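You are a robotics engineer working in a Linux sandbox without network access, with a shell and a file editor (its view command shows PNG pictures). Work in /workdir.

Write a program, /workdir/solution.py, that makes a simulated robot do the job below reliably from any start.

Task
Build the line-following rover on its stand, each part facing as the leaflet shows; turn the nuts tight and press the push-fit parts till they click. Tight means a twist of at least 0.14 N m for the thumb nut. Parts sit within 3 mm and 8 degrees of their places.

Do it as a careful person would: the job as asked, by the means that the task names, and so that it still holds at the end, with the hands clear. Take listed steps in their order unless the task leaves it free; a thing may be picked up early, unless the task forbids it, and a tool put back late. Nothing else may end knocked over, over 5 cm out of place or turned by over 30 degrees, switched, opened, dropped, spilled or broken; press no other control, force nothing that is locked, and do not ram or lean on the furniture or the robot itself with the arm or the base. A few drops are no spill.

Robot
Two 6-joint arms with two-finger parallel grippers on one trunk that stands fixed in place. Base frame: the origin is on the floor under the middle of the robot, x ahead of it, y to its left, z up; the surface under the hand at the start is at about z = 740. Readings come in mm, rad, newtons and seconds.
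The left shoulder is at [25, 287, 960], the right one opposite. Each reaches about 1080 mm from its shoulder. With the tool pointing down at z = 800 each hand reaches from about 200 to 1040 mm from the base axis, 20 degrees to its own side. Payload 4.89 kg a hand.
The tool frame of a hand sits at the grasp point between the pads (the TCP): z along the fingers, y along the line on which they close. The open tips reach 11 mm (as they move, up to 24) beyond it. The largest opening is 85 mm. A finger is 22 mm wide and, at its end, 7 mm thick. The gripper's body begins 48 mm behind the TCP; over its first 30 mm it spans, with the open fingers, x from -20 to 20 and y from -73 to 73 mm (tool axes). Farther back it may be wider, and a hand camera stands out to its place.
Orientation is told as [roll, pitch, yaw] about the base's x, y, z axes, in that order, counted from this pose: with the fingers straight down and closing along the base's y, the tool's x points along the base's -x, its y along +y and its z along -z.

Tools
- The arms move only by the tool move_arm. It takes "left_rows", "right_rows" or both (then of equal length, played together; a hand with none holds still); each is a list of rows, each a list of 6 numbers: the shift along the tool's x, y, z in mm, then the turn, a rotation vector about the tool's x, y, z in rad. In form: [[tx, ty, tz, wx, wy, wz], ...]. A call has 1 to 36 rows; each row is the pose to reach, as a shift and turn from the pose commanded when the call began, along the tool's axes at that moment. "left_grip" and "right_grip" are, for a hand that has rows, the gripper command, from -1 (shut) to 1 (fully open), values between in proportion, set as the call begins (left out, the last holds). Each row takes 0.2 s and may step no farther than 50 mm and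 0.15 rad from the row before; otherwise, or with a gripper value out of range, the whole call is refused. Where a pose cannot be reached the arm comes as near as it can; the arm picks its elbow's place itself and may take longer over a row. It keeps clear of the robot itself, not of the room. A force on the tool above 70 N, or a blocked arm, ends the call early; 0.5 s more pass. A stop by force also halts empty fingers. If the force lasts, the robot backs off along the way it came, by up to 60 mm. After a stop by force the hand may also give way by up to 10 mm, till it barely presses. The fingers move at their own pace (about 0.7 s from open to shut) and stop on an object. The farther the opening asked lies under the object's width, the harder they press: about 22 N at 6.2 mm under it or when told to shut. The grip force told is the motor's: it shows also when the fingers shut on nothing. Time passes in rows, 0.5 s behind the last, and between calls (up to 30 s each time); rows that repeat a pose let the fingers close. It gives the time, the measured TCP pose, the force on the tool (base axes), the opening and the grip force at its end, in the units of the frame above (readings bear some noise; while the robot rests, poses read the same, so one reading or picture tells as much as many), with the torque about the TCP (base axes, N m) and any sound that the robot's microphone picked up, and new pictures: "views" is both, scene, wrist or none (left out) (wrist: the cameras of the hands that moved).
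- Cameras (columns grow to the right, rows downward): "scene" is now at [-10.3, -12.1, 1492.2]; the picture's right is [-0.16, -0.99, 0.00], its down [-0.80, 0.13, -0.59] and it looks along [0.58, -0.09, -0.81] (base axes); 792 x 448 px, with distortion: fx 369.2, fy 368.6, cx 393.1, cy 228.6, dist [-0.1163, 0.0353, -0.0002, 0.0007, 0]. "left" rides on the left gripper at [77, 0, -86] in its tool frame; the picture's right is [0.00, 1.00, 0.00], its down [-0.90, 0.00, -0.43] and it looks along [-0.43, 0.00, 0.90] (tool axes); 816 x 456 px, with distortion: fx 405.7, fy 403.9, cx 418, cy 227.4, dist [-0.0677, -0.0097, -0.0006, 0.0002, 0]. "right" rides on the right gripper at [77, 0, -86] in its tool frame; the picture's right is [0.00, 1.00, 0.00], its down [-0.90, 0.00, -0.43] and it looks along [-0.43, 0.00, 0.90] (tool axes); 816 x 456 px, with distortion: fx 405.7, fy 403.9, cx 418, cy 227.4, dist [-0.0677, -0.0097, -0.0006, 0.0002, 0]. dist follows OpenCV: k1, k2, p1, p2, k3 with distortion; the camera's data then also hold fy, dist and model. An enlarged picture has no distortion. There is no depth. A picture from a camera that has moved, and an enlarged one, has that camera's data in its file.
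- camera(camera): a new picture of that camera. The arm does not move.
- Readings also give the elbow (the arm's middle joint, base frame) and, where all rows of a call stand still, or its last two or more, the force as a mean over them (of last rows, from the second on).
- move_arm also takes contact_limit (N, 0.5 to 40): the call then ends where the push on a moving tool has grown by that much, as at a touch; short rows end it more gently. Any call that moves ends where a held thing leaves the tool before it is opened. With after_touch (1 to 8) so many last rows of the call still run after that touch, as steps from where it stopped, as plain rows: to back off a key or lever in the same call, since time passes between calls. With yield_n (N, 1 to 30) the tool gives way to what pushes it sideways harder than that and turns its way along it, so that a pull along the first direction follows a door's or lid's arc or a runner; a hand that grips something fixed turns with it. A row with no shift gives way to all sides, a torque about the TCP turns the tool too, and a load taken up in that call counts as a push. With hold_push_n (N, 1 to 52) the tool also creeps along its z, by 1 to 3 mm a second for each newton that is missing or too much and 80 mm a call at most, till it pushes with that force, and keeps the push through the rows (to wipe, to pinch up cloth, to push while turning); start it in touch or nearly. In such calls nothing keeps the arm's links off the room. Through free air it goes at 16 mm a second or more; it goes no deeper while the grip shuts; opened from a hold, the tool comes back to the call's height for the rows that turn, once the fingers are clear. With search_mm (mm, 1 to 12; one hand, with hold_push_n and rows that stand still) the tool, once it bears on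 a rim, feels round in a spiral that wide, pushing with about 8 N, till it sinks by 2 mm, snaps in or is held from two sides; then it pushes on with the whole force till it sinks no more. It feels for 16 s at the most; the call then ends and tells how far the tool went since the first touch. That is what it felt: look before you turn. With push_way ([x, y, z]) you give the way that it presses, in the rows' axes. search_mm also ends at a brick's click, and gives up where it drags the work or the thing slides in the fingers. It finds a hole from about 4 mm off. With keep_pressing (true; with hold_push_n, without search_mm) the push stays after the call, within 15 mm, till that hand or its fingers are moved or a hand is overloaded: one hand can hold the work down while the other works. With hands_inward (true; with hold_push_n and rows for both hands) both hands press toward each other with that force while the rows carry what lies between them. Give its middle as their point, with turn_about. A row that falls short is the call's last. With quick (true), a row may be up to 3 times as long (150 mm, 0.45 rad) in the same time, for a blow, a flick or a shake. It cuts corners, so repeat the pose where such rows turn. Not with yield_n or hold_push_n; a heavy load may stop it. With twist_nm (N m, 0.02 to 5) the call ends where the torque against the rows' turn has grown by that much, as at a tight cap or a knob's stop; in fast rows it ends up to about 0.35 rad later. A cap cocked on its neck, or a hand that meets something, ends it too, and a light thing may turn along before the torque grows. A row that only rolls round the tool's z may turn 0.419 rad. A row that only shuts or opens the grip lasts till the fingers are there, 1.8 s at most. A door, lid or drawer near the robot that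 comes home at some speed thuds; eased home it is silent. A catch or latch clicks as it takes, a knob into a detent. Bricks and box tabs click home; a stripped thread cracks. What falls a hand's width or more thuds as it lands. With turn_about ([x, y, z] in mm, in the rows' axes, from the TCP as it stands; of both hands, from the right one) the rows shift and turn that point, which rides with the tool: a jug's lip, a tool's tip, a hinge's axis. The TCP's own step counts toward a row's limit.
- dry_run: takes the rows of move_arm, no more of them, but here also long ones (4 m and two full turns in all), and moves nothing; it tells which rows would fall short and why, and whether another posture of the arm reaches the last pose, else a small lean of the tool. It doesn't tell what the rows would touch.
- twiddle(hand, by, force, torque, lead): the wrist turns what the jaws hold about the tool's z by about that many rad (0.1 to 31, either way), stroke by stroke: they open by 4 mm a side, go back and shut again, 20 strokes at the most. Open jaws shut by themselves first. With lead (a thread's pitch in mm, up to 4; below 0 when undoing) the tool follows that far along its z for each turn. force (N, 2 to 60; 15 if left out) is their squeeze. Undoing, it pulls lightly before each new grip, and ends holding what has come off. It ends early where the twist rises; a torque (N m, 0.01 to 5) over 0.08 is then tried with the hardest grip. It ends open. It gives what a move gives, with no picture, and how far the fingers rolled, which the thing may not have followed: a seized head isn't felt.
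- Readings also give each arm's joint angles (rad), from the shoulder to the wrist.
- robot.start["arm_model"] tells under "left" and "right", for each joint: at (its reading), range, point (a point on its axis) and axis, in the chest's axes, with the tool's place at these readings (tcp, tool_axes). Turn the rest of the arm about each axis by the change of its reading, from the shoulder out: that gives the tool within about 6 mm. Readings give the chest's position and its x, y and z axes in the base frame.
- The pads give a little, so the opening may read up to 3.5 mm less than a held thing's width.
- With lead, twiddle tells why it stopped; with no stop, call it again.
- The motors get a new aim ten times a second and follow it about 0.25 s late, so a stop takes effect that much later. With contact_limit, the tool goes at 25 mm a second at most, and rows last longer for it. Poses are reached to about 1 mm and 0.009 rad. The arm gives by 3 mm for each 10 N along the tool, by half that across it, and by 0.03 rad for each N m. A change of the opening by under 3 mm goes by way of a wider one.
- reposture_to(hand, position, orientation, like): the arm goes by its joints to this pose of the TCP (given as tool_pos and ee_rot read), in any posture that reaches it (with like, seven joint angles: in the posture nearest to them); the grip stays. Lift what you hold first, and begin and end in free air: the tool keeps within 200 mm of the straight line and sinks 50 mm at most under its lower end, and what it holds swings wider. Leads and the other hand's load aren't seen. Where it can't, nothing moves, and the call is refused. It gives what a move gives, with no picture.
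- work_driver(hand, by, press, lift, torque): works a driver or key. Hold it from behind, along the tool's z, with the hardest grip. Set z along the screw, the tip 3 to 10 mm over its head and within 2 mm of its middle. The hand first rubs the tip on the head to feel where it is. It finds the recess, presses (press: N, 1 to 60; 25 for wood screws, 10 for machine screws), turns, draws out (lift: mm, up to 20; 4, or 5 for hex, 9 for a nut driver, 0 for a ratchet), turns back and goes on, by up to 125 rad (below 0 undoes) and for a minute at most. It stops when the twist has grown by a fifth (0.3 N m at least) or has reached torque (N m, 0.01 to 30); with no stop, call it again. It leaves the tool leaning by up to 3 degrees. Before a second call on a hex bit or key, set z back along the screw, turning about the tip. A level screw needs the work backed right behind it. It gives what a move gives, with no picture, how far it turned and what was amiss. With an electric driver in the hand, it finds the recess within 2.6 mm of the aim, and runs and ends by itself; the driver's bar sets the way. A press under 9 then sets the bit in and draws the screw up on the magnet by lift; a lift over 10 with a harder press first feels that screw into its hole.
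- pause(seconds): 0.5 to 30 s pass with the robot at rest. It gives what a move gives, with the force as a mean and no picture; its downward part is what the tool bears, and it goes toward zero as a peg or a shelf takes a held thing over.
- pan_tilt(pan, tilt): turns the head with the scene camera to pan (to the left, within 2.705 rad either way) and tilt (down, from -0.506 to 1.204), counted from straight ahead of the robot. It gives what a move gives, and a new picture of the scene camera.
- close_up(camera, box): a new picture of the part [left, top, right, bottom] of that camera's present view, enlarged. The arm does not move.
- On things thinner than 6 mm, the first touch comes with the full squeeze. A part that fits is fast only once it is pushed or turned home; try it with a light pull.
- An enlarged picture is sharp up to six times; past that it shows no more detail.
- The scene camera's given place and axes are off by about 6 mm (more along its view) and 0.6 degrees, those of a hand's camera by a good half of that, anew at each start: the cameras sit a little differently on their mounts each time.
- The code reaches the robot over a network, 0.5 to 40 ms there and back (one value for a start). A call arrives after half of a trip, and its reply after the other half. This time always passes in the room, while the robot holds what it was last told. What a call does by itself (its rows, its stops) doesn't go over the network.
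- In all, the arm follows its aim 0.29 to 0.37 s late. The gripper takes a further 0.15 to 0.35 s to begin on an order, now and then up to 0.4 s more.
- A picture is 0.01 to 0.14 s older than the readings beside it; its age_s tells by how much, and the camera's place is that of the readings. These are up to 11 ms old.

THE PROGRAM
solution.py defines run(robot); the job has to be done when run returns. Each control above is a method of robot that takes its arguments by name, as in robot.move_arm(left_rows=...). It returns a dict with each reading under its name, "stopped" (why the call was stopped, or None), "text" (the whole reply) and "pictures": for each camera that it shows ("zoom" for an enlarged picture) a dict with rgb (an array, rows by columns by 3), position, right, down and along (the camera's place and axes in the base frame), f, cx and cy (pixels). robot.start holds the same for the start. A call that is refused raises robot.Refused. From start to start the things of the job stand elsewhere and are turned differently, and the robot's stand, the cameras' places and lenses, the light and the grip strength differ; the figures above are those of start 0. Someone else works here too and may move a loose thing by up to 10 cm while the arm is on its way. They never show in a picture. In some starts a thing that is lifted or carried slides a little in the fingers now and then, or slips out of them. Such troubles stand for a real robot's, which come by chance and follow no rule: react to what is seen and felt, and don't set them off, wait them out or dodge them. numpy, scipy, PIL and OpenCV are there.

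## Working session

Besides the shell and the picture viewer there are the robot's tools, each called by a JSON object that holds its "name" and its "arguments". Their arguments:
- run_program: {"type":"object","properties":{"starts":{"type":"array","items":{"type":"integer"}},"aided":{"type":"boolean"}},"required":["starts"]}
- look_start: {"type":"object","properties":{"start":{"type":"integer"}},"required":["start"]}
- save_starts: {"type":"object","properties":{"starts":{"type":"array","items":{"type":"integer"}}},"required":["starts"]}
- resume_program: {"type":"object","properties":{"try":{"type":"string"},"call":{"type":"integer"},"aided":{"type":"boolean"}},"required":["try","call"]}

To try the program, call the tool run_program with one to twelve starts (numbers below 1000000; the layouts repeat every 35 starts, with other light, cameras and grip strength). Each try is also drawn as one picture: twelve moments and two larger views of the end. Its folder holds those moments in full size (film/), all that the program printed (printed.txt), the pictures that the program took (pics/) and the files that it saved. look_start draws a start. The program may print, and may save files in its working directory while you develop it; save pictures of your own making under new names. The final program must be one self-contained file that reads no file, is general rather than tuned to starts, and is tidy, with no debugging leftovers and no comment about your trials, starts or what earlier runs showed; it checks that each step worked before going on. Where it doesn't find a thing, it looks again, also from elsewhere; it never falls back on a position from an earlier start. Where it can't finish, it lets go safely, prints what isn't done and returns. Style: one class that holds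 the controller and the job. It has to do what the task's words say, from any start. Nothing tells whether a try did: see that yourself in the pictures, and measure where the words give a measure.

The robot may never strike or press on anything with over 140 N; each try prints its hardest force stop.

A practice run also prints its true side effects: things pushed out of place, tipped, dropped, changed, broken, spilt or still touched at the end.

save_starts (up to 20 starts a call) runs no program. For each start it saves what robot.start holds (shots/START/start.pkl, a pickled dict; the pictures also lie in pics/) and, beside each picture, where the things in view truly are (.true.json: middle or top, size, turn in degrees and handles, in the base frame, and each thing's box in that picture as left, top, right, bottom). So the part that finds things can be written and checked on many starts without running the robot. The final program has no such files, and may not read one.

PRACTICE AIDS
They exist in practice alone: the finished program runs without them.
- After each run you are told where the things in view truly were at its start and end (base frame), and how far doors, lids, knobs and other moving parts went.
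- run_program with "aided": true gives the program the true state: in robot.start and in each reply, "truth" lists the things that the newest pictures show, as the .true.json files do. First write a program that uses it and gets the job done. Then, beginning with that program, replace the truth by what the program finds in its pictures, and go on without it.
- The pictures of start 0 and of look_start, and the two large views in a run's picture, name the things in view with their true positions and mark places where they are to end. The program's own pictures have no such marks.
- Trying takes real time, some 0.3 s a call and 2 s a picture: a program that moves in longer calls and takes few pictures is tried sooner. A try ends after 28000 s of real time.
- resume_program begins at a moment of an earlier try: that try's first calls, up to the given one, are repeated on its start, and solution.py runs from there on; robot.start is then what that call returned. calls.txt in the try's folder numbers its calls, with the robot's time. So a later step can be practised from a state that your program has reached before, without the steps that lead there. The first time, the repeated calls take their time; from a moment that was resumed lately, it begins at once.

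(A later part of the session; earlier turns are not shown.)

```bash
cd /workdir && sed -n 441,871p src/f_job.py
```

```text
        return (3 * (1 - room / 4) ** 2 + max(1 - stance.spare / 70, 0) + max(abs(stance.roll) - 2.2, 0)
                + 0.001 * np.hypot(*(tool[:2, 3] - (60, SIDE[hand] * 420))) + 2 * failures)

    def plan(self, part, things, goals, way_in=(0, 0, 0), play=4.5):
        """The best way to take a loose part from among some things and bring it to one of its goals, or None.

        `goals` gives for a grip the (cost, pose) pairs of where the part may go.
        """
        if part.kind.name not in self.grips:
            self.grips[part.kind.name] = grips(part.kind)
        places, points, options = np.array(look_alikes(part.kind, part.pose)), self.obstacles(things), []
        for grip in self.grips[part.kind.name]:
            tools = places @ grip.tool
            costs = 1.5 * lean_of(tools) ** 2 + 2 * slope_of(tools)
            takes = [(costs[i] + more, (places[i], min(grip.width + spread, OPEN)))
                     for i in np.nonzero((lean_of(tools) < 1.1) & (slope_of(tools) < 0.55))[0]
                     for spread, more in ((13, 0), (7, 0.6), (4, 1.8))]
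            ends = takes and goals(grip)
            if ends:
                least = sum(min(cost for cost, _ in pairs) for pairs in (takes, ends))
                options += [(grip.cost + least, Record(hand=hand, grip=grip, takes=takes, ends=ends, least=least))
                            for hand in SIDE]

        def extra(plan):
            hand, grip = plan.hand, plan.grip
            cost, take = cheapest(plan.takes, lambda take: self.hardship(
                hand, take[0] @ grip.tool, (grip.width, take[1]), points))
            if take is None:
                return np.inf
            plan.place, plan.opening = take
            more, plan.goal = cheapest(plan.ends, lambda goal: self.hardship(
                hand, goal @ grip.tool, (grip.width, grip.width + play), points, way_in))
            return cost + more - plan.least

        return cheapest(options, extra, patience=60)[1]

    def plan_seating(self, part, step, things):
        """The best way to carry a part straight to its seat, or None."""
        base = self.bases[step.on].pose
        seats = base @ np.array(look_alikes(step.kind, step.pose))

        def goals(grip):
            tools = seats @ grip.tool
            outward = (unit((tools - self.chassis)[:, :3, 3] * (1, 1, 0)) * tools[:, :3, 0]).sum(1)
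            costs = 3 * lean_of(tools) + 0.15 * (1 + outward)
            return [(costs[i], seats[i]) for i in np.nonzero((lean_of(tools) < step.kind.lean) & (slope_of(tools) < 0.05))[0]]

        return self.plan(part, things, goals, base[:3, :3] @ step.way * (step.kind.engage + 6))

    def free_spots(self, part, avoid):
        """Level places with room for a part and the fingers; first the roomy ones that both hands reach well."""
        grid = self.relief(self.known(part), apply(self.chassis, (10, 0, 0)), (200, 400))
        tops = grid[..., 2].astype(np.float32)

        def disc(radius):
            return cv2.getStructuringElement(cv2.MORPH_ELLIPSE, (2 * int(radius / 6) + 1,) * 2)

        cramped, found = np.clip(cv2.dilate(tops, disc(95)) - tops - 12, 0, 20), []
        reach = np.hypot(grid[..., 0] - 60, np.abs(grid[..., 1]) + 420)
        for margin in (30, 15):
            room = disc(size_of(part.body) + margin)
            level = (cv2.dilate(tops, room) - cv2.erode(tops, room) < 2) & (tops < self.table + 10)
            level[:len(room) // 2] = False
            costs = reach + 10 * (30 - margin) + 12 * cramped
            found += [(cost, place) for cost, place in zip(costs[level], grid[level])
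                      if all(np.hypot(*(place - other)[:2]) > 90 for other in avoid)]
        kept = []
        for _, place in sorted(found, key=lambda pair: pair[0]):
            if len(kept) < 8 and all(np.linalg.norm(place - other) > 60 for other in kept):
                kept.append(place)
        return kept

    def plan_relay(self, part, things, avoid):
        """The best way to put a part down in a free place, as nearly upright as can be, or None."""
        stands = [pose(place + 3 * Z, turn(Z * yaw)) for place in self.free_spots(part, avoid)
                  for yaw in (0, np.pi / 2, -np.pi / 2, np.pi)]
        rests = []
        for up in part.kind.rests:
            axes = between(up, Z)
            upset, height = np.arccos(up[2]), lowest(part.body, axes)
            rests += [(6 * upset + 0.03 * height, place) for place in look_alikes(part.kind, pose(height * Z, axes), np.pi / 4)]

        def goals(grip):
            fit = [(cost + lean_of(tool) ** 2, place) for cost, place in rests
                   if slope_of(tool := place @ grip.tool) < 0.05 and lean_of(tool) < 0.95]
            return [(cost + 0.06 * rank, stand @ place) for cost, place in sorted(fit, key=lambda pair: pair[0])[:2]
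                    for rank, stand in enumerate(stands)]

        return self.plan(part, things, goals, play=10)

    def plan_prod(self, step, things):
        """The best hand and pose for pressing on a part in its seat with the shut finger tips, or None."""
        way, place, points = self.way(step), self.seat_of(step), self.obstacles(things)
        spot = place[:3, 3] + way * (step.kind.body.skin @ (way @ place[:3, :3])).min()
        options = []
        for hand, yaw, lean in itertools.product(SIDE, np.arange(8) * np.pi / 4, (0, 0.3, -0.3)):
            axes = self.chassis[:3, :3] @ downward(yaw, lean)
            ahead, across, along = way @ axes
            if along > 0.25 and abs(across) < 0.05:
                contact = np.array([11 * np.sign(ahead) * (lean != 0), 0, tip(0)])
                options.append((abs(lean), (hand, pose(spot - axes @ contact, axes))))
        return cheapest(options, lambda option: self.hardship(
            option[0], shifted(option[1], -3 * way), (0, 0), points, way * 12))[1]

    def in_the_way(self, part, hand, tool, way_in, opening, load=None):
        """The other loose parts that a hand, or its load, would touch at a tool pose or before it."""
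        return [t for t in self.loose if t is not part and any(
            clearance(hand, p, opening, self.obstacles([t]), -np.inf, load, 4) < 0.7
            for p in (tool, shifted(tool, -way_in)))]

    # ------------------------------------------------------------ handling

    def holding(self, hand):
        return self.load is not None and abs(self.width(hand) - self.load.grip.width + 0.8) < 3

    def dropped(self, hand):
        return self.load is not None and not self.holding(hand)

    def grasp(self, part, plan):
        """Closes the fingers on a part as planned. False if it has been moved, or if the fingers don't get it."""
        hand, grip = plan.hand, plan.grip
        self.use(hand)
        if not self.travel(hand, plan.place @ grip.tool @ pose(-55 * Z), plan.opening):
            return False
        view = self.look(hand, part.pose[:3, 3], 1.2 * size_of(part.body) + 10, self.screens(part))
        place = refine(part.body, plan.place, part.views[-2:] + [view], (1.5, 0.8))[0]
        fit = rate(part.body, place, [view], 0.6)
        if fit.share < 0.6 * FOUND and fit.amount > 30:
            return False
        goal = nearest_alike(part.kind, place, plan.place) @ grip.tool
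        down = self.move(hand, goal @ pose(-32 * Z)) and self.move(hand, goal, stride=8, contact_limit=5)
        if (down and self.home_in(hand, goal, 0.8)) or gap(self.tool(hand), goal)[0] < 2:
            self.stay(hand, 1, 0)
            held = inverse(self.tool(hand)) @ goal @ inverse(grip.tool)
            held[1, 3] = inverse(grip.tool)[1, 3]
            self.load = Record(kind=part.kind, body=part.body, grip=grip, pose=held)
            if self.holding(hand):
                self.forget(part)
                return True
            self.load = None
            self.stay(hand, 1, plan.opening)
        self.mishaps.append((hand, goal))
        self.back_off(hand)
        return False

    def lift(self, hand, way=Z):
        self.move(hand, shifted(self.tool(hand), 25 * way), stride=10, contact_limit=12)

    def let_go(self, hand, play):
        """Opens the fingers a little and draws the hand back. Gives the part, now loose, where it was last felt."""
        part, width = thing(self.load.kind, self.tool(hand) @ self.load.pose), self.load.grip.width
        self.load, self.last_seen[part.kind.name] = None, part.pose[:3, 3]
        self.loose.append(part)
        self.stay(hand, 1, min(width + play, OPEN))
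        self.back_off(hand)
        return part

    def lose(self, hand):
        """Takes note that the part has slipped out of the fingers."""
        self.last_seen[self.load.kind.name] = apply(self.tool(hand), self.load.pose[:3, 3])
        self.load = None
        self.back_off(hand, 25)

    def put_down(self, hand, place):
        """Sets the held part down at a pose, or failing that, right below where it is."""
        goal = place @ inverse(self.load.pose)
        if self.holding(hand) and self.travel(hand, shifted(goal, 20 * Z)):
            self.move(hand, shifted(goal, -4 * Z), stride=3, contact_limit=3)
        elif self.holding(hand):
            self.move(hand, shifted(self.tool(hand), (self.table - self.tool(hand)[2, 3]) * Z), stride=5, contact_limit=3)
        if self.holding(hand):
            self.let_go(hand, 10)
        else:
            self.lose(hand)

    def put_aside(self, hand):
        """Sets the held part down in a free place, turned as it is."""
        part = thing(self.load.kind, self.tool(hand) @ self.load.pose)
        axes, points = part.pose[:3, :3], self.obstacles()
        places = [pose(spot + Z * lowest(part.body, axes), axes) for spot in self.free_spots(part, ())]
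        self.put_down(hand, min(places, default=part.pose, key=lambda place: self.hardship(
            hand, shifted(place, 3 * Z) @ inverse(self.load.pose), (self.width(hand), self.width(hand) + 10), points)))

    def aim(self, hand, step, place):
        """Finds the held part and its base in one view. Gives the tool's pose for the part's place on that base."""
        load, base = self.load, self.bases[step.on]
        view = self.look(hand, apply(self.tool(hand), load.pose[:3, 3]), max(45, 0.8 * size_of(load.body)),
                         [t for t in self.bases.values() if t is not base])
        belief = stiffness((0.6, 0.15, 0.6), (0.01, 0.03, 0.01), view.tool[:3, :3])
        fit = rate(load.body, refine(load.body, view.tool @ load.pose, [view], (2, 1.2, 0.7), belief)[0], [view])
        belief = stiffness((8, 0.15, 8), (0.01, 0.3, 0.01), view.tool[:3, :3])
        slid = rate(load.body, refine(load.body, view.tool @ load.pose, [view], (9, 5, 2.5, 1.2, 0.7), belief)[0], [view])
        if slid.total > fit.total + 0.1 * fit.amount:
            fit = slid
        load.pose = inverse(view.tool) @ nearest_alike(load.kind, fit.pose, view.tool @ load.pose)
        self.track(base, [view], thing(load.kind, fit.pose))
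        return base.pose @ place @ inverse(load.pose)

    def short(self, hand, step):
        """How far the held part is felt to be from home."""
        return (self.seat_of(step) - self.tool(hand) @ self.load.pose)[:3, 3] @ self.way(step)

    def insert(self, hand, step, goal):
        """Feels the held part past its seat's rim, the tool's pose at home being `goal`. False if it won't go in."""
        part, way, owed = step.kind, self.way(step), self.owed
        inside, most = (part.engage - 5.5, 2.7) if part is WHEEL else (part.engage - 2, 5.5)
        for peck in range(10):
            aside = turn(way * 2.4 * peck) @ np.cross(way, X) * 0.45 * np.sqrt(peck)
            if self.short(hand, step) < part.engage + 1:
                self.nudge(hand, way * (self.short(hand, step) - part.engage - 2))
            self.home_in(hand, shifted(goal, aside - way * (part.engage + 2)), 0.35)
            self.advance(hand, way, self.short(hand, step) - inside + 1.5, most)
            if self.dropped(hand) or self.owed > owed:
                break
            if self.owed < owed or self.short(hand, step) < inside:
                return True
        return False

    def tighten(self, hand, step):
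        """Turns the held nut, which sits on its stud, until the twist says that it is tight."""
        nut = apply(self.tool(hand), self.load.pose[:3, 3])
        place = np.r_[nut[:2], self.seat_of(step)[2, 3] + 0.7 + tip(self.load.grip.width)]
        self.stay(hand, 1, self.load.grip.width + 8)
        for _ in range(6):
            axes = self.tool(hand)[:3, :3]
            self.home_in(hand, pose(place, between(axes[:, 2], -Z) @ axes), 0.5)
            self.state = self.robot.twiddle(hand=hand, by=25, lead=0.05, torque=TIGHT)
            self.listen()
            if 'torque asked for' in self.state['text']:
                self.owed -= 1
                break

    def seat(self, hand, step, place):
        """Takes the held part to its seat, given on its base, and puts it in. True if it is then fast there."""
        part, base = step.kind, self.bases[step.on]
        for attempt in range(3):
            hover = shifted(base.pose @ place @ inverse(self.load.pose), -self.way(step) * (part.engage + 8))
            arrived = self.move(hand, hover, stride=8) if attempt else self.travel(hand, hover)
            if not arrived or self.dropped(hand):
                break
            if self.insert(hand, step, self.aim(hand, step, place)):
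                return self.finish(hand, step)
            if self.dropped(hand) or self.owed > due(part):
                break
        if self.holding(hand):
            self.mishaps.append((hand, hover))
            self.move(hand, shifted(self.tool(hand), -10 * self.way(step)), stride=5)
            self.put_aside(hand)
        else:
            self.lose(hand)
        return False

    def finish(self, hand, step):
        """Takes the held part, which is past its seat's rim, home and lets it go. True if it is then fast there.

        A wheel is let go just short of home and prodded, for in a firm grip it would lever its motor out.
        """
        part, way = step.kind, self.way(step)
        if part.push and self.owed > 0:
            self.advance(hand, way, self.short(hand, step) + (-3 if part is WHEEL else 6), part.push)
        elif not part.push:
            self.advance(hand, way, self.short(hand, step) + 2, 5 if part is NUT else 8)
        if part is NUT and self.holding(hand):
            self.tighten(hand, step)
        part = self.let_go(hand, 10 if part is NUT else 4.5)
        self.stay(hand, 1, OPEN)
        return self.secure(part, step, [self.look(hand, part.pose[:3, 3], 1.2 * size_of(part.body) + 20,
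                                                  self.bases.values())])

    def prod(self, step, part):
        """Presses the part of a step home with the shut finger tips."""
        plan, way = self.plan_prod(step, self.known(part)), self.way(step)
        if plan:
            hand, before = plan[0], shifted(plan[1], -15 * way)
            self.use(hand)
            self.stay(hand, 1, 0)
            if self.travel(hand, before):
                self.advance(hand, way, 21, step.kind.push)
                self.move(hand, before, stride=10)
                self.back_off(hand)

    def refasten(self, steps, middle, part, due):
        """Presses the parts of some steps home, nearest to a point first, while over `due` clicks are lacking."""
        for step in sorted(steps, key=lambda s: (s.kind is WHEEL, np.linalg.norm(self.seat_of(s)[:3, 3] - middle))):
            if step.kind.push and self.owed > due:
                self.prod(step, part)

    def secure(self, part, step, views):
        """Checks that a part is fast and sits true in its seat, pressing home what lacks its click. True if so."""
        base, middle = self.bases[step.on], self.seat_of(step)[:3, 3]
        for pressed in range(3):
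            self.track(base, views, part)
            sight = between(Z, middle - views[0].eye)
            belief = stiffness((2, 2, 0.15 if len(views) < 2 else 2), 0.05, sight)
            fit = rate(part.body, refine(part.body, self.seat_of(step), views, (3, 1.5, 0.8), belief)[0], views)
            shift, angle = difference(part.kind, fit.pose, self.seat_of(step))
            there = fit.share > FOUND / 2
            if there and shift < 2.4 and angle < 0.11 and (self.owed <= 0 or (pressed > 1 and part.kind.push)):
                return self.accept(part, step, fit.pose)
            if pressed == 2 or not ((self.popped or part.kind.push) and (there or self.owed <= 0 or not pressed)):
                break
            self.refasten([step] + (self.done if self.popped else []), middle, part, 0)
            views = []
            for _ in range(2):
                self.look_anew(self.hand_for(middle), middle, 1.2 * size_of(part.body) + 20, views, without=part)
        return part.kind.push > 0 and self.owed <= 0 and self.accept(part, step, self.seat_of(step))

    def accept(self, part, step, place):
        """Counts a part to the rover."""
        self.forget(part)
        if step.kind is DECK:
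            self.bases['deck'] = thing(DECK, pose(place[:3, 3], between(place[:3, 2], Z) @ place[:3, :3]))
        else:
            base = self.bases[step.on]
            base.body = shape(base.body.solids + moved(part.body.solids, step.pose), base.body.spacing)
        return True

    def relay(self, part, avoid):
        """Moves a loose part to a free place. False if no hand can take it."""
        plan = self.plan_relay(part, self.known(part), avoid)
        if plan and self.grasp(part, plan):
            self.lift(plan.hand)
            self.put_down(plan.hand, shifted(plan.goal, -3 * Z))
        return plan is not None

    # ------------------------------------------------------------ building

    def seat_of(self, step):
        return self.bases[step.on].pose @ step.pose

    def way(self, step):
        return self.bases[step.on].pose[:3, :3] @ step.way

    def entered(self, part, step):
        """Whether a part is in its seat at least part of the way."""
        offset, way = (self.seat_of(step) - part.pose)[:3, 3], self.way(step)
        return (np.linalg.norm(np.cross(offset, way)) < 4 and offset @ way < max(step.kind.engage - 1, 4)
                and difference(part.kind, part.pose, self.seat_of(step))[1] < 0.3)

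    def make_way(self, part, step, plan):
        """Moves what keeps a part from going straight to its seat: a thing in the way, or the part itself.

        The plan, if any, takes no heed of loose things. False if nothing needs to be moved.
        """
        at_seat, at_part = [], sorted(self.loose, key=lambda t: gap(t.pose, part.pose)[0])[1:3]
        if plan:
            hand, grip, way = plan.hand, plan.grip, self.way(step)
            at_part = self.in_the_way(part, hand, plan.place @ grip.tool, 0 * Z, (grip.width, plan.opening))
            at_seat = self.in_the_way(part, hand, plan.goal @ grip.tool, way * (step.kind.engage + 6),
                                      (grip.width, grip.width + 4.5), thing(part.kind, inverse(grip.tool)))
            if part.kind is WHEEL and (prod := self.plan_prod(step, self.fixed())):
                at_seat += self.in_the_way(part, *prod, 20 * way, (0, 10))
            if not at_seat + at_part:
                return False
        for other in at_seat + [part] + at_part:
            if other is not part and not self.locate(other):
                self.forget(other)
                return True
            if self.relay(other, [self.seat_of(step)[:3, 3], part.pose[:3, 3]]):
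                return True
        raise RuntimeError(f'no hand finds a way to take the {part.kind.name}')

    def work_on(self, part, step):
        """Brings a part that has just been located nearer to being fitted. True once it is."""
        entered = self.entered(part, step)
        if entered and self.secure(part, step, part.views):
            return True
        plan = self.plan_seating(part, step, self.known(part)) or self.plan_seating(part, step, self.fixed())
        if self.make_way(part, step, plan) or not self.grasp(part, plan):
            return False
        if entered and not part.kind.push:
            self.advance(plan.hand, self.way(step), 4, 5)
            if self.short(plan.hand, step) < step.kind.engage - 2:
                return self.finish(plan.hand, step)
        self.owed = due(step.kind)
        self.lift(plan.hand, -self.way(step) if entered else Z)
        return self.seat(plan.hand, step, inverse(self.bases[step.on].pose) @ plan.goal)

    def do(self, step):
        """Does one step of the leaflet, starting afresh whenever something goes amiss."""
        name = step.kind.name
        self.owed, self.popped = due(step.kind), False
        self.mishaps, self.phantoms = [], []
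        for _ in range(ATTEMPTS):
            self.refasten(self.done, self.seat_of(step)[:3, 3], None, due(step.kind))
            last = self.last_seen.pop(name, None)
            near = self.seat_of(step)[:3, 3] if last is None else last
            choice = sorted((np.linalg.norm(t.pose[:3, 3] - near), i) for i, t in enumerate(self.loose)
                            if t.kind is step.kind)
            if not choice or (last is not None and choice[0][0] > 25):
                self.hunt(step.kind, last)
                if not self.phantoms and all(t.kind is not step.kind for t in self.loose):
                    return False
                self.phantoms = []
                continue
            part = self.loose[choice[0][1]]
            found = self.locate(part)
            self.last_seen[name] = part.pose[:3, 3]
            if not found:
                self.forget(part)
                self.phantoms.append(part)
            elif self.work_on(part, step):
                del self.last_seen[name]
                return True
        return False

    def withdraw(self):
        """Sets down what a hand may still hold and takes both hands clear."""
        for hand in SIDE:
            if self.holding(hand):
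                self.put_aside(hand)
        self.load = None
        for hand in SIDE:
            self.park(hand)

    def build(self):
        try:
            self.survey()
            while self.to_do and self.do(self.to_do[0]):
                self.done.append(self.to_do.pop(0))
        except (RuntimeError, self.robot.Refused) as error:
            print('Stopped:', error)
        try:
            self.withdraw()
        except (RuntimeError, self.robot.Refused) as error:
            print('The hands are not clear:', error)
        print('Not done: ' + ', '.join(step.kind.name for step in self.to_do) if self.to_do else 'The rover is built.')


def run(robot):
    RoverBuilder(robot).build()
```

```bash
cd /workdir && cat dev/tail_log.py dev/build.py dev/tr.py dev/off.py; cat tmp/pl2.py; python dev/build.py; cp -r src tmp/src_ctx7
```

```text
import pickle,time,traceback,os,json
_RESUME=None; _UNTIL=99; _SKIP=True; _LIMIT=3600; ATTEMPTS=7
np.set_printoptions(precision=2,suppress=True,linewidth=200)
_B=RoverBuilder; _LOG=[]; _T0=time.time(); _OUT=open('trace.txt','w'); _N=[0]; _CPU={}
def _say(*a): print(f'[{time.time()-_T0:4.0f}s c{_N[0]}]',*a,file=_OUT,flush=True)
def _brief(T): return f"{T[:3,3].round(1)} z{T[:3,2].round(2)} x{T[:3,0].round(2)}"
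def _tw(a,b): return (twist_between(a,b)*[1,1,1,57.3,57.3,57.3]).round(2)
def _wrap(name,after=None,before=None):
    f=getattr(_B,name)
    def g(self,*a,**k):
        pre=before(self,*a,**k) if before else None
        t=time.process_time(); r=f(self,*a,**k); _CPU[name]=_CPU.get(name,0)+time.process_time()-t
        if after: after(self,r,pre,*a,**k)
        return r
    setattr(_B,name,g)
def _extra(st): return [l for l in st['text'].split('\n') if not l.startswith(('left','right','chest','head','time'))]
_wrap('picture',lambda s,r,p,*a: setattr(s,'_pic',{**r[0],'rgb':cv2.imencode('.jpg',r[0]['rgb'],[1,97,cv2.IMWRITE_JPEG_SAMPLING_FACTOR,cv2.IMWRITE_JPEG_SAMPLING_FACTOR_444])[1]}))
def _look(s,v,p,hand,point,radius,screens=()):
    v.n=len(_LOG); _LOG.append(dict(hand=hand,tool=v.tool,width=s.width(hand),pic=s._pic,point=np.array(point),radius=radius,call=_N[0],load=s.load and (s.load.kind.name,s.load.pose.copy()),step=len(STEPS)-len(s.to_do)))
_wrap('look',_look)
_CREEP=[None]
def _d(s,hand):
    g=getattr(s,'_goal',None); return (s.tool(hand)-g)[:3,3].round(1) if g is not None else s.tool(hand)[:3,3]
def _play(s,r,p,hand,poses,opening=None,**o):
    x=[('touch' if 'as was asked' in l else l[:130]) for l in _extra(s.state)]
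    if _CREEP[0] is not None:
        way=_CREEP[0][0]; _CREEP[0].append(f"{-_d(s,hand)@way:.1f}:{s.resistance(hand,way):.0f}"+(lambda a:'('+','.join(f'{v:.0f}' for v in a)+')' if np.linalg.norm(a)>1.5 else '')(s.force(hand)+way*s.resistance(hand,way))+''.join('!'+l.replace('heard: ','') for l in x))
    elif x: _say('   .',o,'d',_d(s,hand),'F',s.state[hand+'_wrist_force'],'w',s.width(hand),x)
def _adv0(s,hand,way,length,most): _CREEP[0]=[way]; return _d(s,hand)
def _adv(s,r,p,hand,way,length,most):
    _say('   adv',most,p,' '.join(_CREEP[0][1:]),_d(s,hand),'F',s.state[hand+'_wrist_force'],'w',s.width(hand)); _CREEP[0]=None
_wrap('advance',_adv,_adv0)
_wrap('play',_play)
_wrap('travel',lambda s,r,p,hand,goal,*a,**k: r or _say('  TRAVEL FAILED',hand,_brief(goal),'from',_brief(s.tool(hand))))
_wrap('go_and_look',lambda s,r,p,hand,pt,*a,**k: r or _say('  NO LOOK',hand,pt))
def _surv(s,r,p):
    _say('chassis',_brief(s.chassis),[(h,_tw(HAND_CAMERA,s.mounts[h])) for h in SIDE],'missing',{x.kind.name:s.missing(x.kind) for x in STEPS if s.missing(x.kind)>0},'weak',[(t.kind.name,round(t.share,2)) for t in s.loose if t.share<0.35]); s._survey=[(t.kind.name,t.pose.copy()) for t in s.known()]
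_wrap('survey',_surv)
_wrap('find_parts'); _wrap('calibrate'); _wrap('find_furniture'); _wrap('sweep')
def _loc(s,r,p,part):
    vs=getattr(part,'views',[]); f=rate(part.body,part.pose,vs)
    _say(' locate',part.kind.name,r,_brief(part.pose),'moved',np.round(difference(part.kind,p,part.pose),2),'views',[v.n for v in vs],'share',round(f.share,2))
    _LOG[-1].setdefault('notes',[]).append(('locate',part.kind.name,part.pose.copy(),[v.n for v in vs],r))
_wrap('locate',_loc,lambda s,part: part.pose.copy())
_wrap('hunt',lambda s,r,p,part,near: _say(' HUNT',part.name,near,[_brief(t.pose) for t in s.loose if t.kind is part]))
def _plan(name):
    def f(s,r,p,part,*a,**k):
        if not r: return _say(' '+name,'NONE')
        t=r.place@r.grip.tool; g=r.goal@r.grip.tool
        _say(' '+name,r.hand,'w',r.grip.width,'open',r.opening,'cost',round(r.grip.cost,1),'take z',t[:3,2].round(2),'goal',_brief(g),'spare',round(posture(r.hand,t).spare))
    return f
_wrap('plan_seating',_plan('plan')); _wrap('plan_relay',_plan('RELAY'))
_wrap('grasp',lambda s,r,p,part,plan: _say(' take' if r else ' TAKE FAILED','w',s.width(plan.hand),r and _tw(inverse(plan.grip.tool),s.load.pose),'view',len(_LOG)-1))
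def _aim(s,r,p,hand,step,place):
    s._goal=r; _say(' aim held',_tw(p[0],s.load.pose),'base',_tw(p[1],s.bases[step.on].pose),'view',len(_LOG)-1)
    _LOG[-1].setdefault('notes',[]).append(('aim',s.load.kind.name,s.load.pose.copy(),s.bases[step.on].pose.copy()))
_wrap('aim',_aim,lambda s,hand,step,place:(s.load.pose.copy(),s.bases[step.on].pose.copy()))
def _ins(s,r,p,hand,step,goal): r or _say(' INSERT FAILED')
_wrap('insert',_ins)
_wrap('tighten',lambda s,r,p,hand,*a: _say(' tighten owed',s.owed,_d(s,hand)))
_wrap('let_go',lambda s,r,p,*a: setattr(s,'_goal',None))
_wrap('put_down',lambda s,r,p,*a: _say(' put down',s.last_seen))
_wrap('lose',lambda s,r,p,*a: _say(' LOST',s.last_seen))
_rate=rate; _FIT=[None]
def rate(*a,**k):
    _FIT[0]=_rate(*a,**k); return _FIT[0]
def _trk(s,r,p,base,views,part): s._moved=_tw(p,base.pose)
_wrap('track',_trk,lambda s,base,*a: base.pose.copy())
def _sec(s,r,p,part,step,views):
    f=_FIT[0]; seat=s.bases[step.on].pose@step.pose
    _LOG[-1].setdefault('notes',[]).append(('seated',step.kind.name,s.bases[step.on].pose.copy(),f.pose.copy()))
    _say(' seated' if r else ' NOT SEATED','view',len(_LOG)-1,_tw(seat,nearest_alike(part.kind,f.pose,seat)),'share',round(f.share,2),'owed',s.owed,'base',s._moved)
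_wrap('secure',_sec)
def _prod(s,r,p,step,things):
    if r: s._goal=r[1]
    _say(' PROD',step.kind.name,r and (r[0],_brief(r[1])),'share',round(_FIT[0].share,2))
_wrap('plan_prod',_prod)
_wrap('in_the_way',lambda s,r,p,*a: r and _say(' IN THE WAY',[(t.kind.name,t.pose[:3,3].round()) for t in r]))
_KINDS={k.name:k for k in [RED_MOTOR,BLUE_MOTOR,WHEEL,CELL,SENSOR,SPACER,DECK,NUT,CONTROLLER,SONAR,MAST,CHASSIS,STAND,DECK_REST,LEAFLET]}
_KINDS.update({'b1':BOARDS[1],'b-1':BOARDS[-1]}); _NAME={id(k):n for n,k in _KINDS.items()}
_STATES={}
def _pack(t): return (_NAME[id(t.kind)],t.pose.tolist())
def _do(s,step):
    n=len(STEPS)-len(s.to_do); _say('==',n,step.kind.name)
    _STATES[n]=dict(lens={k:[p['f'],p['cx'],p['cy'],p['rgb'].shape] for k,p in s.robot.start['pictures'].items()},call=_N[0],n=n,table=s.table,mounts={h:m.tolist() for h,m in s.mounts.items()},bases={k:_pack(t) for k,t in s.bases.items()},furniture=[_pack(t) for t in s.furniture],loose=[_pack(t) for t in s.loose])
    json.dump(_STATES,open('states.json','w'))
_wrap('do',None,_do)
def _restore(s,S):
    up=lambda p: thing(_KINDS[p[0]],np.array(p[1]))
    s.table=S['table']; s.mounts={h:np.array(m) for h,m in S['mounts'].items()}; s.bases={k:up(p) for k,p in S['bases'].items()}
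    s.furniture=[up(p) for p in S['furniture']]; s.loose=[up(p) for p in S['loose']]; s.to_do=list(STEPS[S['n']:]); s.done=list(STEPS[:S['n']]); _N[0]=S['call']
    for st in STEPS[:S['n']]:
        if st.kind is not DECK:
            base=s.bases[st.on]; base.body=shape(base.body.solids+moved(st.kind.body.solids,st.pose),base.body.spacing)
    s.to_do_all=s.to_do
class _Count:
    def __init__(s,r): s._r=r
    def __getattr__(s,n):
        v=getattr(s._r,n)
        if n=='start' and _RESUME: return {**v,'pictures':{k:dict(f=f,cx=cx,cy=cy,rgb=np.zeros(sh,np.uint8)) for k,(f,cx,cy,sh) in _RESUME['lens'].items()}}
        if n in('start','Refused'): return v
        def f(*a,**k):
            _N[0]+=1; r=v(*a,**k)
            if n=='twiddle': _say('   twiddle',r[k['hand']+'_tool_pos'],_extra(r))
            return r
        return f
def _dump(b): pickle.dump(dict(log=_LOG,mounts=b.mounts,table=b.table,things=getattr(b,'_survey',[(t.kind.name,t.pose) for t in b.known()])),open('log.pkl','wb'))
def run(robot):
    b=_B(_Count(robot))
    if _RESUME:
        _restore(b,_RESUME); b.survey=lambda: None
        if 'left_tool_pos' not in b.state: b.state=robot.pause(seconds=0.5)
    _real_do=b.do
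    def _dev_do(step):
        if len(STEPS)-len(b.to_do)>=_UNTIL or time.time()-_T0>_LIMIT: return False
        try: ok=_real_do(step)
        except RuntimeError as e:
            if not _SKIP: raise
            _say('ERROR',e); ok=False
        if not ok: _say('STEP FAILED'); print('failed',len(STEPS)-len(b.to_do),step.kind.name)
        _dump(b)
        return ok or (_SKIP and step.kind is not DECK)
    b.do=_dev_do
    try: b.build()
    except Exception: traceback.print_exc(); traceback.print_exc(file=_OUT)
    _say('cpu',{k:round(v) for k,v in _CPU.items() if v>2})
    _dump(b)
    print('real',round(time.time()-_T0),'s;',{w:n for w in('FAILED','NOT SEATED','HUNT','LOST','pop','thud','RELAY','PROD','ERROR','Traceback') if (n:=open('trace.txt').read().count(w))})
"""build.py [log [RUN STEP [UNTIL]] | devfile ...]: writes solution.py from src plus optional dev tails"""
import glob,sys,json
src=''.join(open(f).read() for f in sorted(glob.glob('/workdir/src/[a-z]_*.py')))
a=sys.argv[1:]
if a[:1]==['log']:
    src+='\n\n'+open('/workdir/dev/tail_log.py').read()
    if len(a)==2: src+=f'\n_UNTIL={a[1]}\n'
    if len(a)>2:
        run=glob.glob(f'/workdir/runs/{a[1]}*')[0]; S=json.load(open(run+'/states.json'))[a[2]]
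        src+=f'\n_RESUME={S!r}\n'; print('resume',run.split('/')[-1],'call',S['call'])
        if len(a)>3: src+=f'_UNTIL={a[3]}\n'
else:
    for f in a: src+='\n\n'+open(f).read()
compile(src,'solution.py','exec'); open('/workdir/solution.py','w').write(src); print(src.count('\n'),'lines')
"""tr.py RUN [first [last]] : compact trace of the steps that were not smooth"""
import sys,glob,re
for d in sorted(glob.glob(f'/workdir/runs/{sys.argv[1]}*')):
    txt=open(d+'/trace.txt').read(); parts=re.split(r'(?m)^(?=\[[^\]]*\] == )',txt); print('#####',d.split('/')[-1],re.sub(r'array|\s+',' ',parts[0])[-90:].strip())
    sel=list(map(int,sys.argv[2:]))
    for p in parts[1:]:
        n=int(p.split('== ')[1].split()[0]); L=p.strip().split('\n'); t=[int(x) for x in re.findall(r'\[ *(\d+)s',p)]
        flags={w:c for w in('FAILED','NOT SEATED','HUNT','LOST','pop','thud','RELAY','ERROR','Traceback','IN THE WAY','NO LOOK','False','adv 5.5','adv 2.5','twiddle') if (c:=p.count(w))>(w.startswith('adv'))}
        if not sel:
            if flags: print(f' {n} {L[0].split(" ",3)[-1].split("== ")[-1]} {t[-1]-t[0]}s',flags)
        elif sel[0]<=n<=sel[-1]:
            for l in L: print(re.sub(r'\s+',' ',re.sub(r' x\[[^\]]*\]|array|\.0+(?=\D)| F \[[^\]]*\]','',l))[:210])
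"""offline builder from a run's saved state"""
import glob,json,pickle,time,os
exec(open('/workdir/dev/tools.py').read())
KINDS.update({'b1':BOARDS[1],'b-1':BOARDS[-1]})
np.set_printoptions(precision=2,suppress=True,linewidth=200)
def offline(run,n):
    run=glob.glob(f'/workdir/runs/{run}*')[0]; S=json.load(open(run+'/states.json'))[str(n)]
    s=RoverBuilder(Record(start={})); up=lambda p: thing(KINDS[p[0]],np.array(p[1]))
    s.table=S['table']; s.mounts={h:np.array(m) for h,m in S['mounts'].items()}; s.bases={k:up(p) for k,p in S['bases'].items()}
    s.furniture=[up(p) for p in S['furniture']]; s.loose=[up(p) for p in S['loose']]; s.to_do=list(STEPS[S['n']:])
    for st in STEPS[:S['n']]:
        if st.kind is not DECK:
            base=s.bases[st.on]; base.body=shape(base.body.solids+moved(st.kind.body.solids,st.pose),base.body.spacing)
    return s
def log(run): return pickle.load(open(glob.glob(f'/workdir/runs/{run}*')[0]+'/log.pkl','rb'))
"""every kind in every rest: how many relays until it can be seated?"""
exec(open('/workdir/tmp/pl.py').read().split("if __name__")[0])
n=int(sys.argv[1]); s=load(n); seen_k=set()
for k,step in enumerate(STEPS):
    c=sorted((t for t in s.loose if t.kind is step.kind),key=lambda t:np.linalg.norm((t.pose-s.seat_of(step))[:3,3])); part=c[0]
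    if step.kind.name not in seen_k and (len(sys.argv)<3 or step.kind.name[:3] in sys.argv[2:]):
        seen_k.add(step.kind.name); spot=s.free_spots(part,[])[0]
        for up in step.kind.rests:
          for yaw in (0.3,2.2):
            t0=time.process_time(); axes=turn(Z*yaw)@between(up,Z); part.pose=pose(spot+Z*lowest(part.body,axes),axes); tag=''
            for it in range(5):
                plan=s.plan_seating(part,step,s.known(part))
                if plan: tag+=plan.hand[0]; break
                r=s.plan_relay(part,s.known(part),[s.seat_of(step)[:3,3],part.pose[:3,3]])
                if not r: tag+='NONE'; break
                part.pose=shifted(r.goal,-3*Z); tag+=f"{part.pose[2,:3].round(1)}(c{r.grip.cost:.1f} lean {lean_of(r.place@r.grip.tool):.2f},{lean_of(r.goal@r.grip.tool):.2f})>"
            print(step.kind.name,up.round(1),yaw,tag,f'{time.process_time()-t0:.0f}s',flush=True)
    s.accept(part,step,s.seat_of(step)); s.to_do.pop(0)
1828 lines
```

```bash
cd /workdir && python dev/tr.py 022
```

```text
##### 022_start1 -0.16, 0.02])), ('right',  ([-1.87, 0.39, -1.24, 0.35, 0.45, -0.38]))] missing {} weak []
 4 4 cell 95s {'FAILED': 1, 'HUNT': 1, 'LOST': 1, 'thud': 1}
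 9 9 spacer 62s {'adv 5.5': 2}
 10 10 spacer 129s {'FAILED': 1, 'HUNT': 1, 'LOST': 1}
 13 13 thumb nut 259s {'twiddle': 3}
 14 14 thumb nut 239s {'twiddle': 3}
 15 15 thumb nut 403s {'FAILED': 1, 'NOT SEATED': 1, 'HUNT': 2, 'LOST': 2, 'twiddle': 3}
 16 16 thumb nut 431s {'FAILED': 2, 'HUNT': 4, 'LOST': 1, 'thud': 2, 'RELAY': 1, 'False': 2}
##### 022_start2 6, -0.22])), ('right',  ([ 2.07, -1.54, -0.63, -0.23, -0.23, -0.18]))] missing {} weak []
 3 3 wheel 134s {'RELAY': 1, 'IN THE WAY': 2}
 7 7 line sensor 110s {'RELAY': 2}
 9 9 spacer 85s {'adv 5.5': 2}
 13 13 thumb nut 296s {'twiddle': 3}
 14 14 thumb nut 234s {'twiddle': 3}
 15 15 thumb nut 299s {'twiddle': 3}
 16 16 thumb nut 298s {'twiddle': 3}
##### 022_start4 -0.14, 0.1 ])), ('right',  ([-3.72, 3.87, -0.26, -0.23, 0.24, 0.21]))] missing {} weak []
 2 2 wheel 178s {'FAILED': 1, 'HUNT': 1, 'LOST': 1, 'RELAY': 1, 'IN THE WAY': 1}
 6 6 line sensor 71s {'RELAY': 1}
 9 9 spacer 66s {'adv 5.5': 2}
 10 10 spacer 68s {'adv 5.5': 2}
 13 13 thumb nut 390s {'RELAY': 1, 'twiddle': 3}
 14 14 thumb nut 224s {'twiddle': 3}
 15 15 thumb nut 305s {'twiddle': 3}
 16 16 thumb nut 629s {'FAILED': 3, 'HUNT': 2, 'LOST': 3, 'RELAY': 7}
 17 17 controller 106s {'HUNT': 1, 'thud': 2}
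 19 19 mast 118s {'HUNT': 1, 'False': 1}
##### 022_start5 0.66, -1.91, 0.52, -0.11, -0.02, -0.23]))] missing {} weak [('spacer', np.float64(0.29))]
 1 1 blue motor 128s {'FAILED': 1, 'HUNT': 1, 'False': 2}
 8 8 spacer 321s {'NOT SEATED': 2, 'RELAY': 2, 'adv 5.5': 2}
 13 13 thumb nut 248s {'twiddle': 3}
 14 14 thumb nut 262s {'twiddle': 3}
 15 15 thumb nut 306s {'twiddle': 3}
 16 16 thumb nut 272s {'twiddle': 3}
##### 022_start7 13, -0.03])), ('right',  ([ 1.24, -1.92, -1.3 , -0.01, 0.31, -0.2 ]))] missing {} weak []
 3 3 wheel 109s {'RELAY': 1, 'IN THE WAY': 2}
 6 6 line sensor 88s {'RELAY': 1}
 13 13 thumb nut 319s {'twiddle': 3}
 14 14 thumb nut 255s {'twiddle': 3}
 15 15 thumb nut 323s {'twiddle': 3}
 16 16 thumb nut 300s {'twiddle': 3}
##### 022_start9 0.04, -0.4 ])), ('right',  ([-0.38, -2.38, 0.38, 0.31, 0.21, -0.15]))] missing {} weak []
 4 4 cell 221s {'RELAY': 1}
 13 13 thumb nut 278s {'twiddle': 3}
 14 14 thumb nut 240s {'twiddle': 3}
 15 15 thumb nut 451s {'FAILED': 1, 'HUNT': 1, 'LOST': 1, 'RELAY': 2, 'twiddle': 3}
 16 16 thumb nut 274s {'twiddle': 3}
```

```bash
cd /workdir && for r in runs/02[012]_*; do echo $r $(grep -c LOST $r/trace.txt) $(grep -c ' take ' $r/trace.txt); done; grep -h -B3 LOST runs/022*/trace.txt | cut -c1-200 | head -70
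```

```text
runs/020_start1 0 0
runs/020_start11 0 0
runs/020_start12 0 0
runs/020_start13 0 0
runs/020_start14 0 0
runs/020_start15 0 0
runs/020_start16 0 0
runs/020_start17 0 0
runs/020_start18 0 0
runs/020_start19 0 0
runs/021_start0 2 83
runs/021_start2 0 105
runs/021_start3 2 74
runs/021_start7 0 94
runs/022_start1 5 48
runs/022_start2 0 47
runs/022_start4 4 57
runs/022_start5 0 47
runs/022_start7 0 45
runs/022_start9 1 48
[ 620s c231]  take w 17.5 [0.75 0.   0.83 0.29 0.07 0.  ] view 56
[ 623s c233]    . {} d [-91.5 304.5  51.6] F [-0.6, -0.6, 0.6] w 0.0 ['heard: thud', 'stopped in row 12 (left hand): the held thing left the tool; the commanded pose is now the measured one']
[ 623s c233]   TRAVEL FAILED left [678.1   7.6 825.9] z[ 0.  0. -1.] x[-1.   -0.01 -0.  ] from [671.7 197.3 855. ] z[-0.  0. -1.] x[-0.39  0.92  0.  ]
[ 624s c234]  LOST {'cell': array([671.36, 197.99, 834.43])}
--
[ 985s c461]  take w 11.8 [-0.08  0.   -0.03  0.39 -0.09 -0.11] view 92
[ 989s c463]    . {} d [710.2  37.4 867.5] F [-0.7, 0.7, 0.0] w 0.0 ['stopped in row 15 (left hand): the held thing left the tool; the commanded pose is now the measured one']
[ 989s c463]   TRAVEL FAILED left [707.8  39.4 865.4] z[-0.    0.01 -1.  ] x[-1.  0.  0.] from [710.2  37.4 867.5] z[-0.  0. -1.] x[-1.  0.  0.]
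[ 990s c464]  LOST {'spacer': array([710.23,  37.53, 842.15])}
--
[1745s c712]  plan right w 21 open 34 cost 0.0 take z [-0.03  0.03 -1.  ] goal [709.7  38.7 838.2] z[ 0.  0. -1.] x[-0.52 -0.86 -0.  ] spare 292
[1754s c719]  take w 20.3 [-0.02  0.   -0.41  0.21  0.21 -0.22] view 124
[1755s c720]    . {'contact_limit': 12} d [ 654.7 -442.6  796.7] F [-0.1, 0.6, 0.4] w 0.3 ['stopped in row 4 (right hand): the held thing left the tool; the commanded pose is now the measured one']
[1758s c722]  LOST {'thumb nut': array([708.41,  38.78, 832.7 ])}
--
[1819s c754]    . {'contact_limit': 6} d [ 0.1 -0.2 13. ] F [0.4, 1.2, 0.8] w 0.0 ['touch']
[1819s c754]    adv 5.5 [ 0.1 -0.2 13. ]  [ 0.1 -0.2 13. ] F [0.4, 1.2, 0.8] w 0.0
[1819s c754]  INSERT FAILED
[1820s c755]  LOST {'thumb nut': array([709.69,  38.29, 825.82])}
--
[2223s c852]  take w 20.8 [-0.46  0.    0.03  0.24  0.11  0.16] view 157
[2231s c855]    . {} d [490.5  42.  823.9] F [0.5, 1.2, 0.8] w 0.1 ['heard: thud, thud', 'stopped in row 2 (right hand): the held thing left the tool; the commanded pose is now the measured one']
[2231s c855]   TRAVEL FAILED right [543.7 160.6 792.7] z[ 0.71  0.   -0.71] x[-0.71 -0.   -0.71] from [490.5  42.  823.9] z[ 0.69  0.08 -0.72] x[-0.67  0.42 -0.6 ]
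[2231s c856]  LOST {'thumb nut': array([507.21,  44.29, 805.53])}
--
[ 571s c169]  take w 54.8 [-0.03  0.    0.38 -0.    0.07 -0.1 ] view 48
[ 575s c171]    . {} d [-0.3 -1.9 -6.6] F [-0.1, -0.3, -0.1] w 0.0 ['stopped in row 8 (left hand): the held thing left the tool; the commanded pose is now the measured one']
[ 575s c171]   TRAVEL FAILED left [763.5 133.3 797.7] z[-0. -0. -1.] x[-0. -1.  0.] from [763.2 134.6 797.1] z[-0. -0. -1.] x[-0. -1.  0.]
[ 575s c172]  LOST {'line sensor': array([ 566.05, -120.29,  755.5 ]), 'wheel': array([763.16, 131.59, 783.21])}
--
[2273s c780]  take w 20.9 [ 0.33  0.   -0.18  0.    0.17 -0.13] view 135
[2280s c782]    . {} d [706.1  -8.5 860.7] F [1.1, -0.3, -0.7] w 0.1 ['stopped in row 18 (right hand): the held thing left the tool; the commanded pose is now the measured one']
[2280s c782]   TRAVEL FAILED right [707.4  -9.3 857.2] z[ 0. -0. -1.] x[-0.49  0.87 -0.  ] from [706.1  -8.5 860.7] z[ 0.  0. -1.] x[-0.49  0.87  0.  ]
[2281s c783]  LOST {'thumb nut': array([705.95,  -8.13, 835.46])}
--
[2371s c805]  RELAY right w 21 open 34 cost 0.9 take z [-0.09  0.69 -0.72] goal [ 540.5 -119.8  773.2] z[ 0.71 -0.   -0.71] x[-0.71 -0.   -0.71] spare 62
[2388s c812]  take w 20.9 [ 0.5   0.   -0.32  0.07  0.09  0.04] view 145
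[2390s c814]    . {} d [702.3 -73.1 788.8] F [-0.6, 0.2, 0.2] w 0.0 ['stopped in row 1 (right hand): the held thing left the tool; the commanded pose is now the measured one']
[2390s c814]  LOST {'thumb nut': array([700.29, -60.36, 769.83])}
--
[2707s c862]  take w 48.4 [-0.77  0.    0.96 -0.38 -0.4  -0.3 ] view 158
[2712s c864]    . {} d [ 583.8 -132.4  797.7] F [0.5, 0.4, 0.7] w 0.0 ['stopped in row 17 (right hand): the held thing left the tool; the commanded pose is now the measured one']
[2712s c864]   TRAVEL FAILED right [ 583.9 -131.7  798.3] z[-0.01 -0.01 -1.  ] x[-1.    0.01  0.01] from [ 583.8 -132.4  797.7] z[-0.01 -0.   -1.  ] x[-1.    0.    0.01]
[2713s c865]  LOST {'controller': array([ 584.38, -132.48,  776.98]), 'thumb nut': array([675.99, -66.48, 748.18])}
--
[1884s c665]    . {} d [668.4  93.7 857.2] F [-0.1, -1.2, -1.7] w 0.0 ['hardest press of base, trunk or arm so far: 59 N', 'stopped in row 14 (right hand): the held thing left the tool; the commanded 
[1884s c665]   TRAVEL FAILED right [658.9 138.9 857.6] z[ 0. -0. -1.] x[-0.52 -0.85 -0.  ] from [668.4  93.7 857.2] z[ 0. -0. -1.] x[-0.5  -0.87  0.  ]
[1885s c666]    . {} d [668.   93.6 883.1] F [-0.2, 0.6, 0.4] w 0.0 ['hardest press of base, trunk or arm so far: 59 N']
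[1885s c666]  LOST {'thumb nut': array([668.49,  93.65, 831.59])}
```

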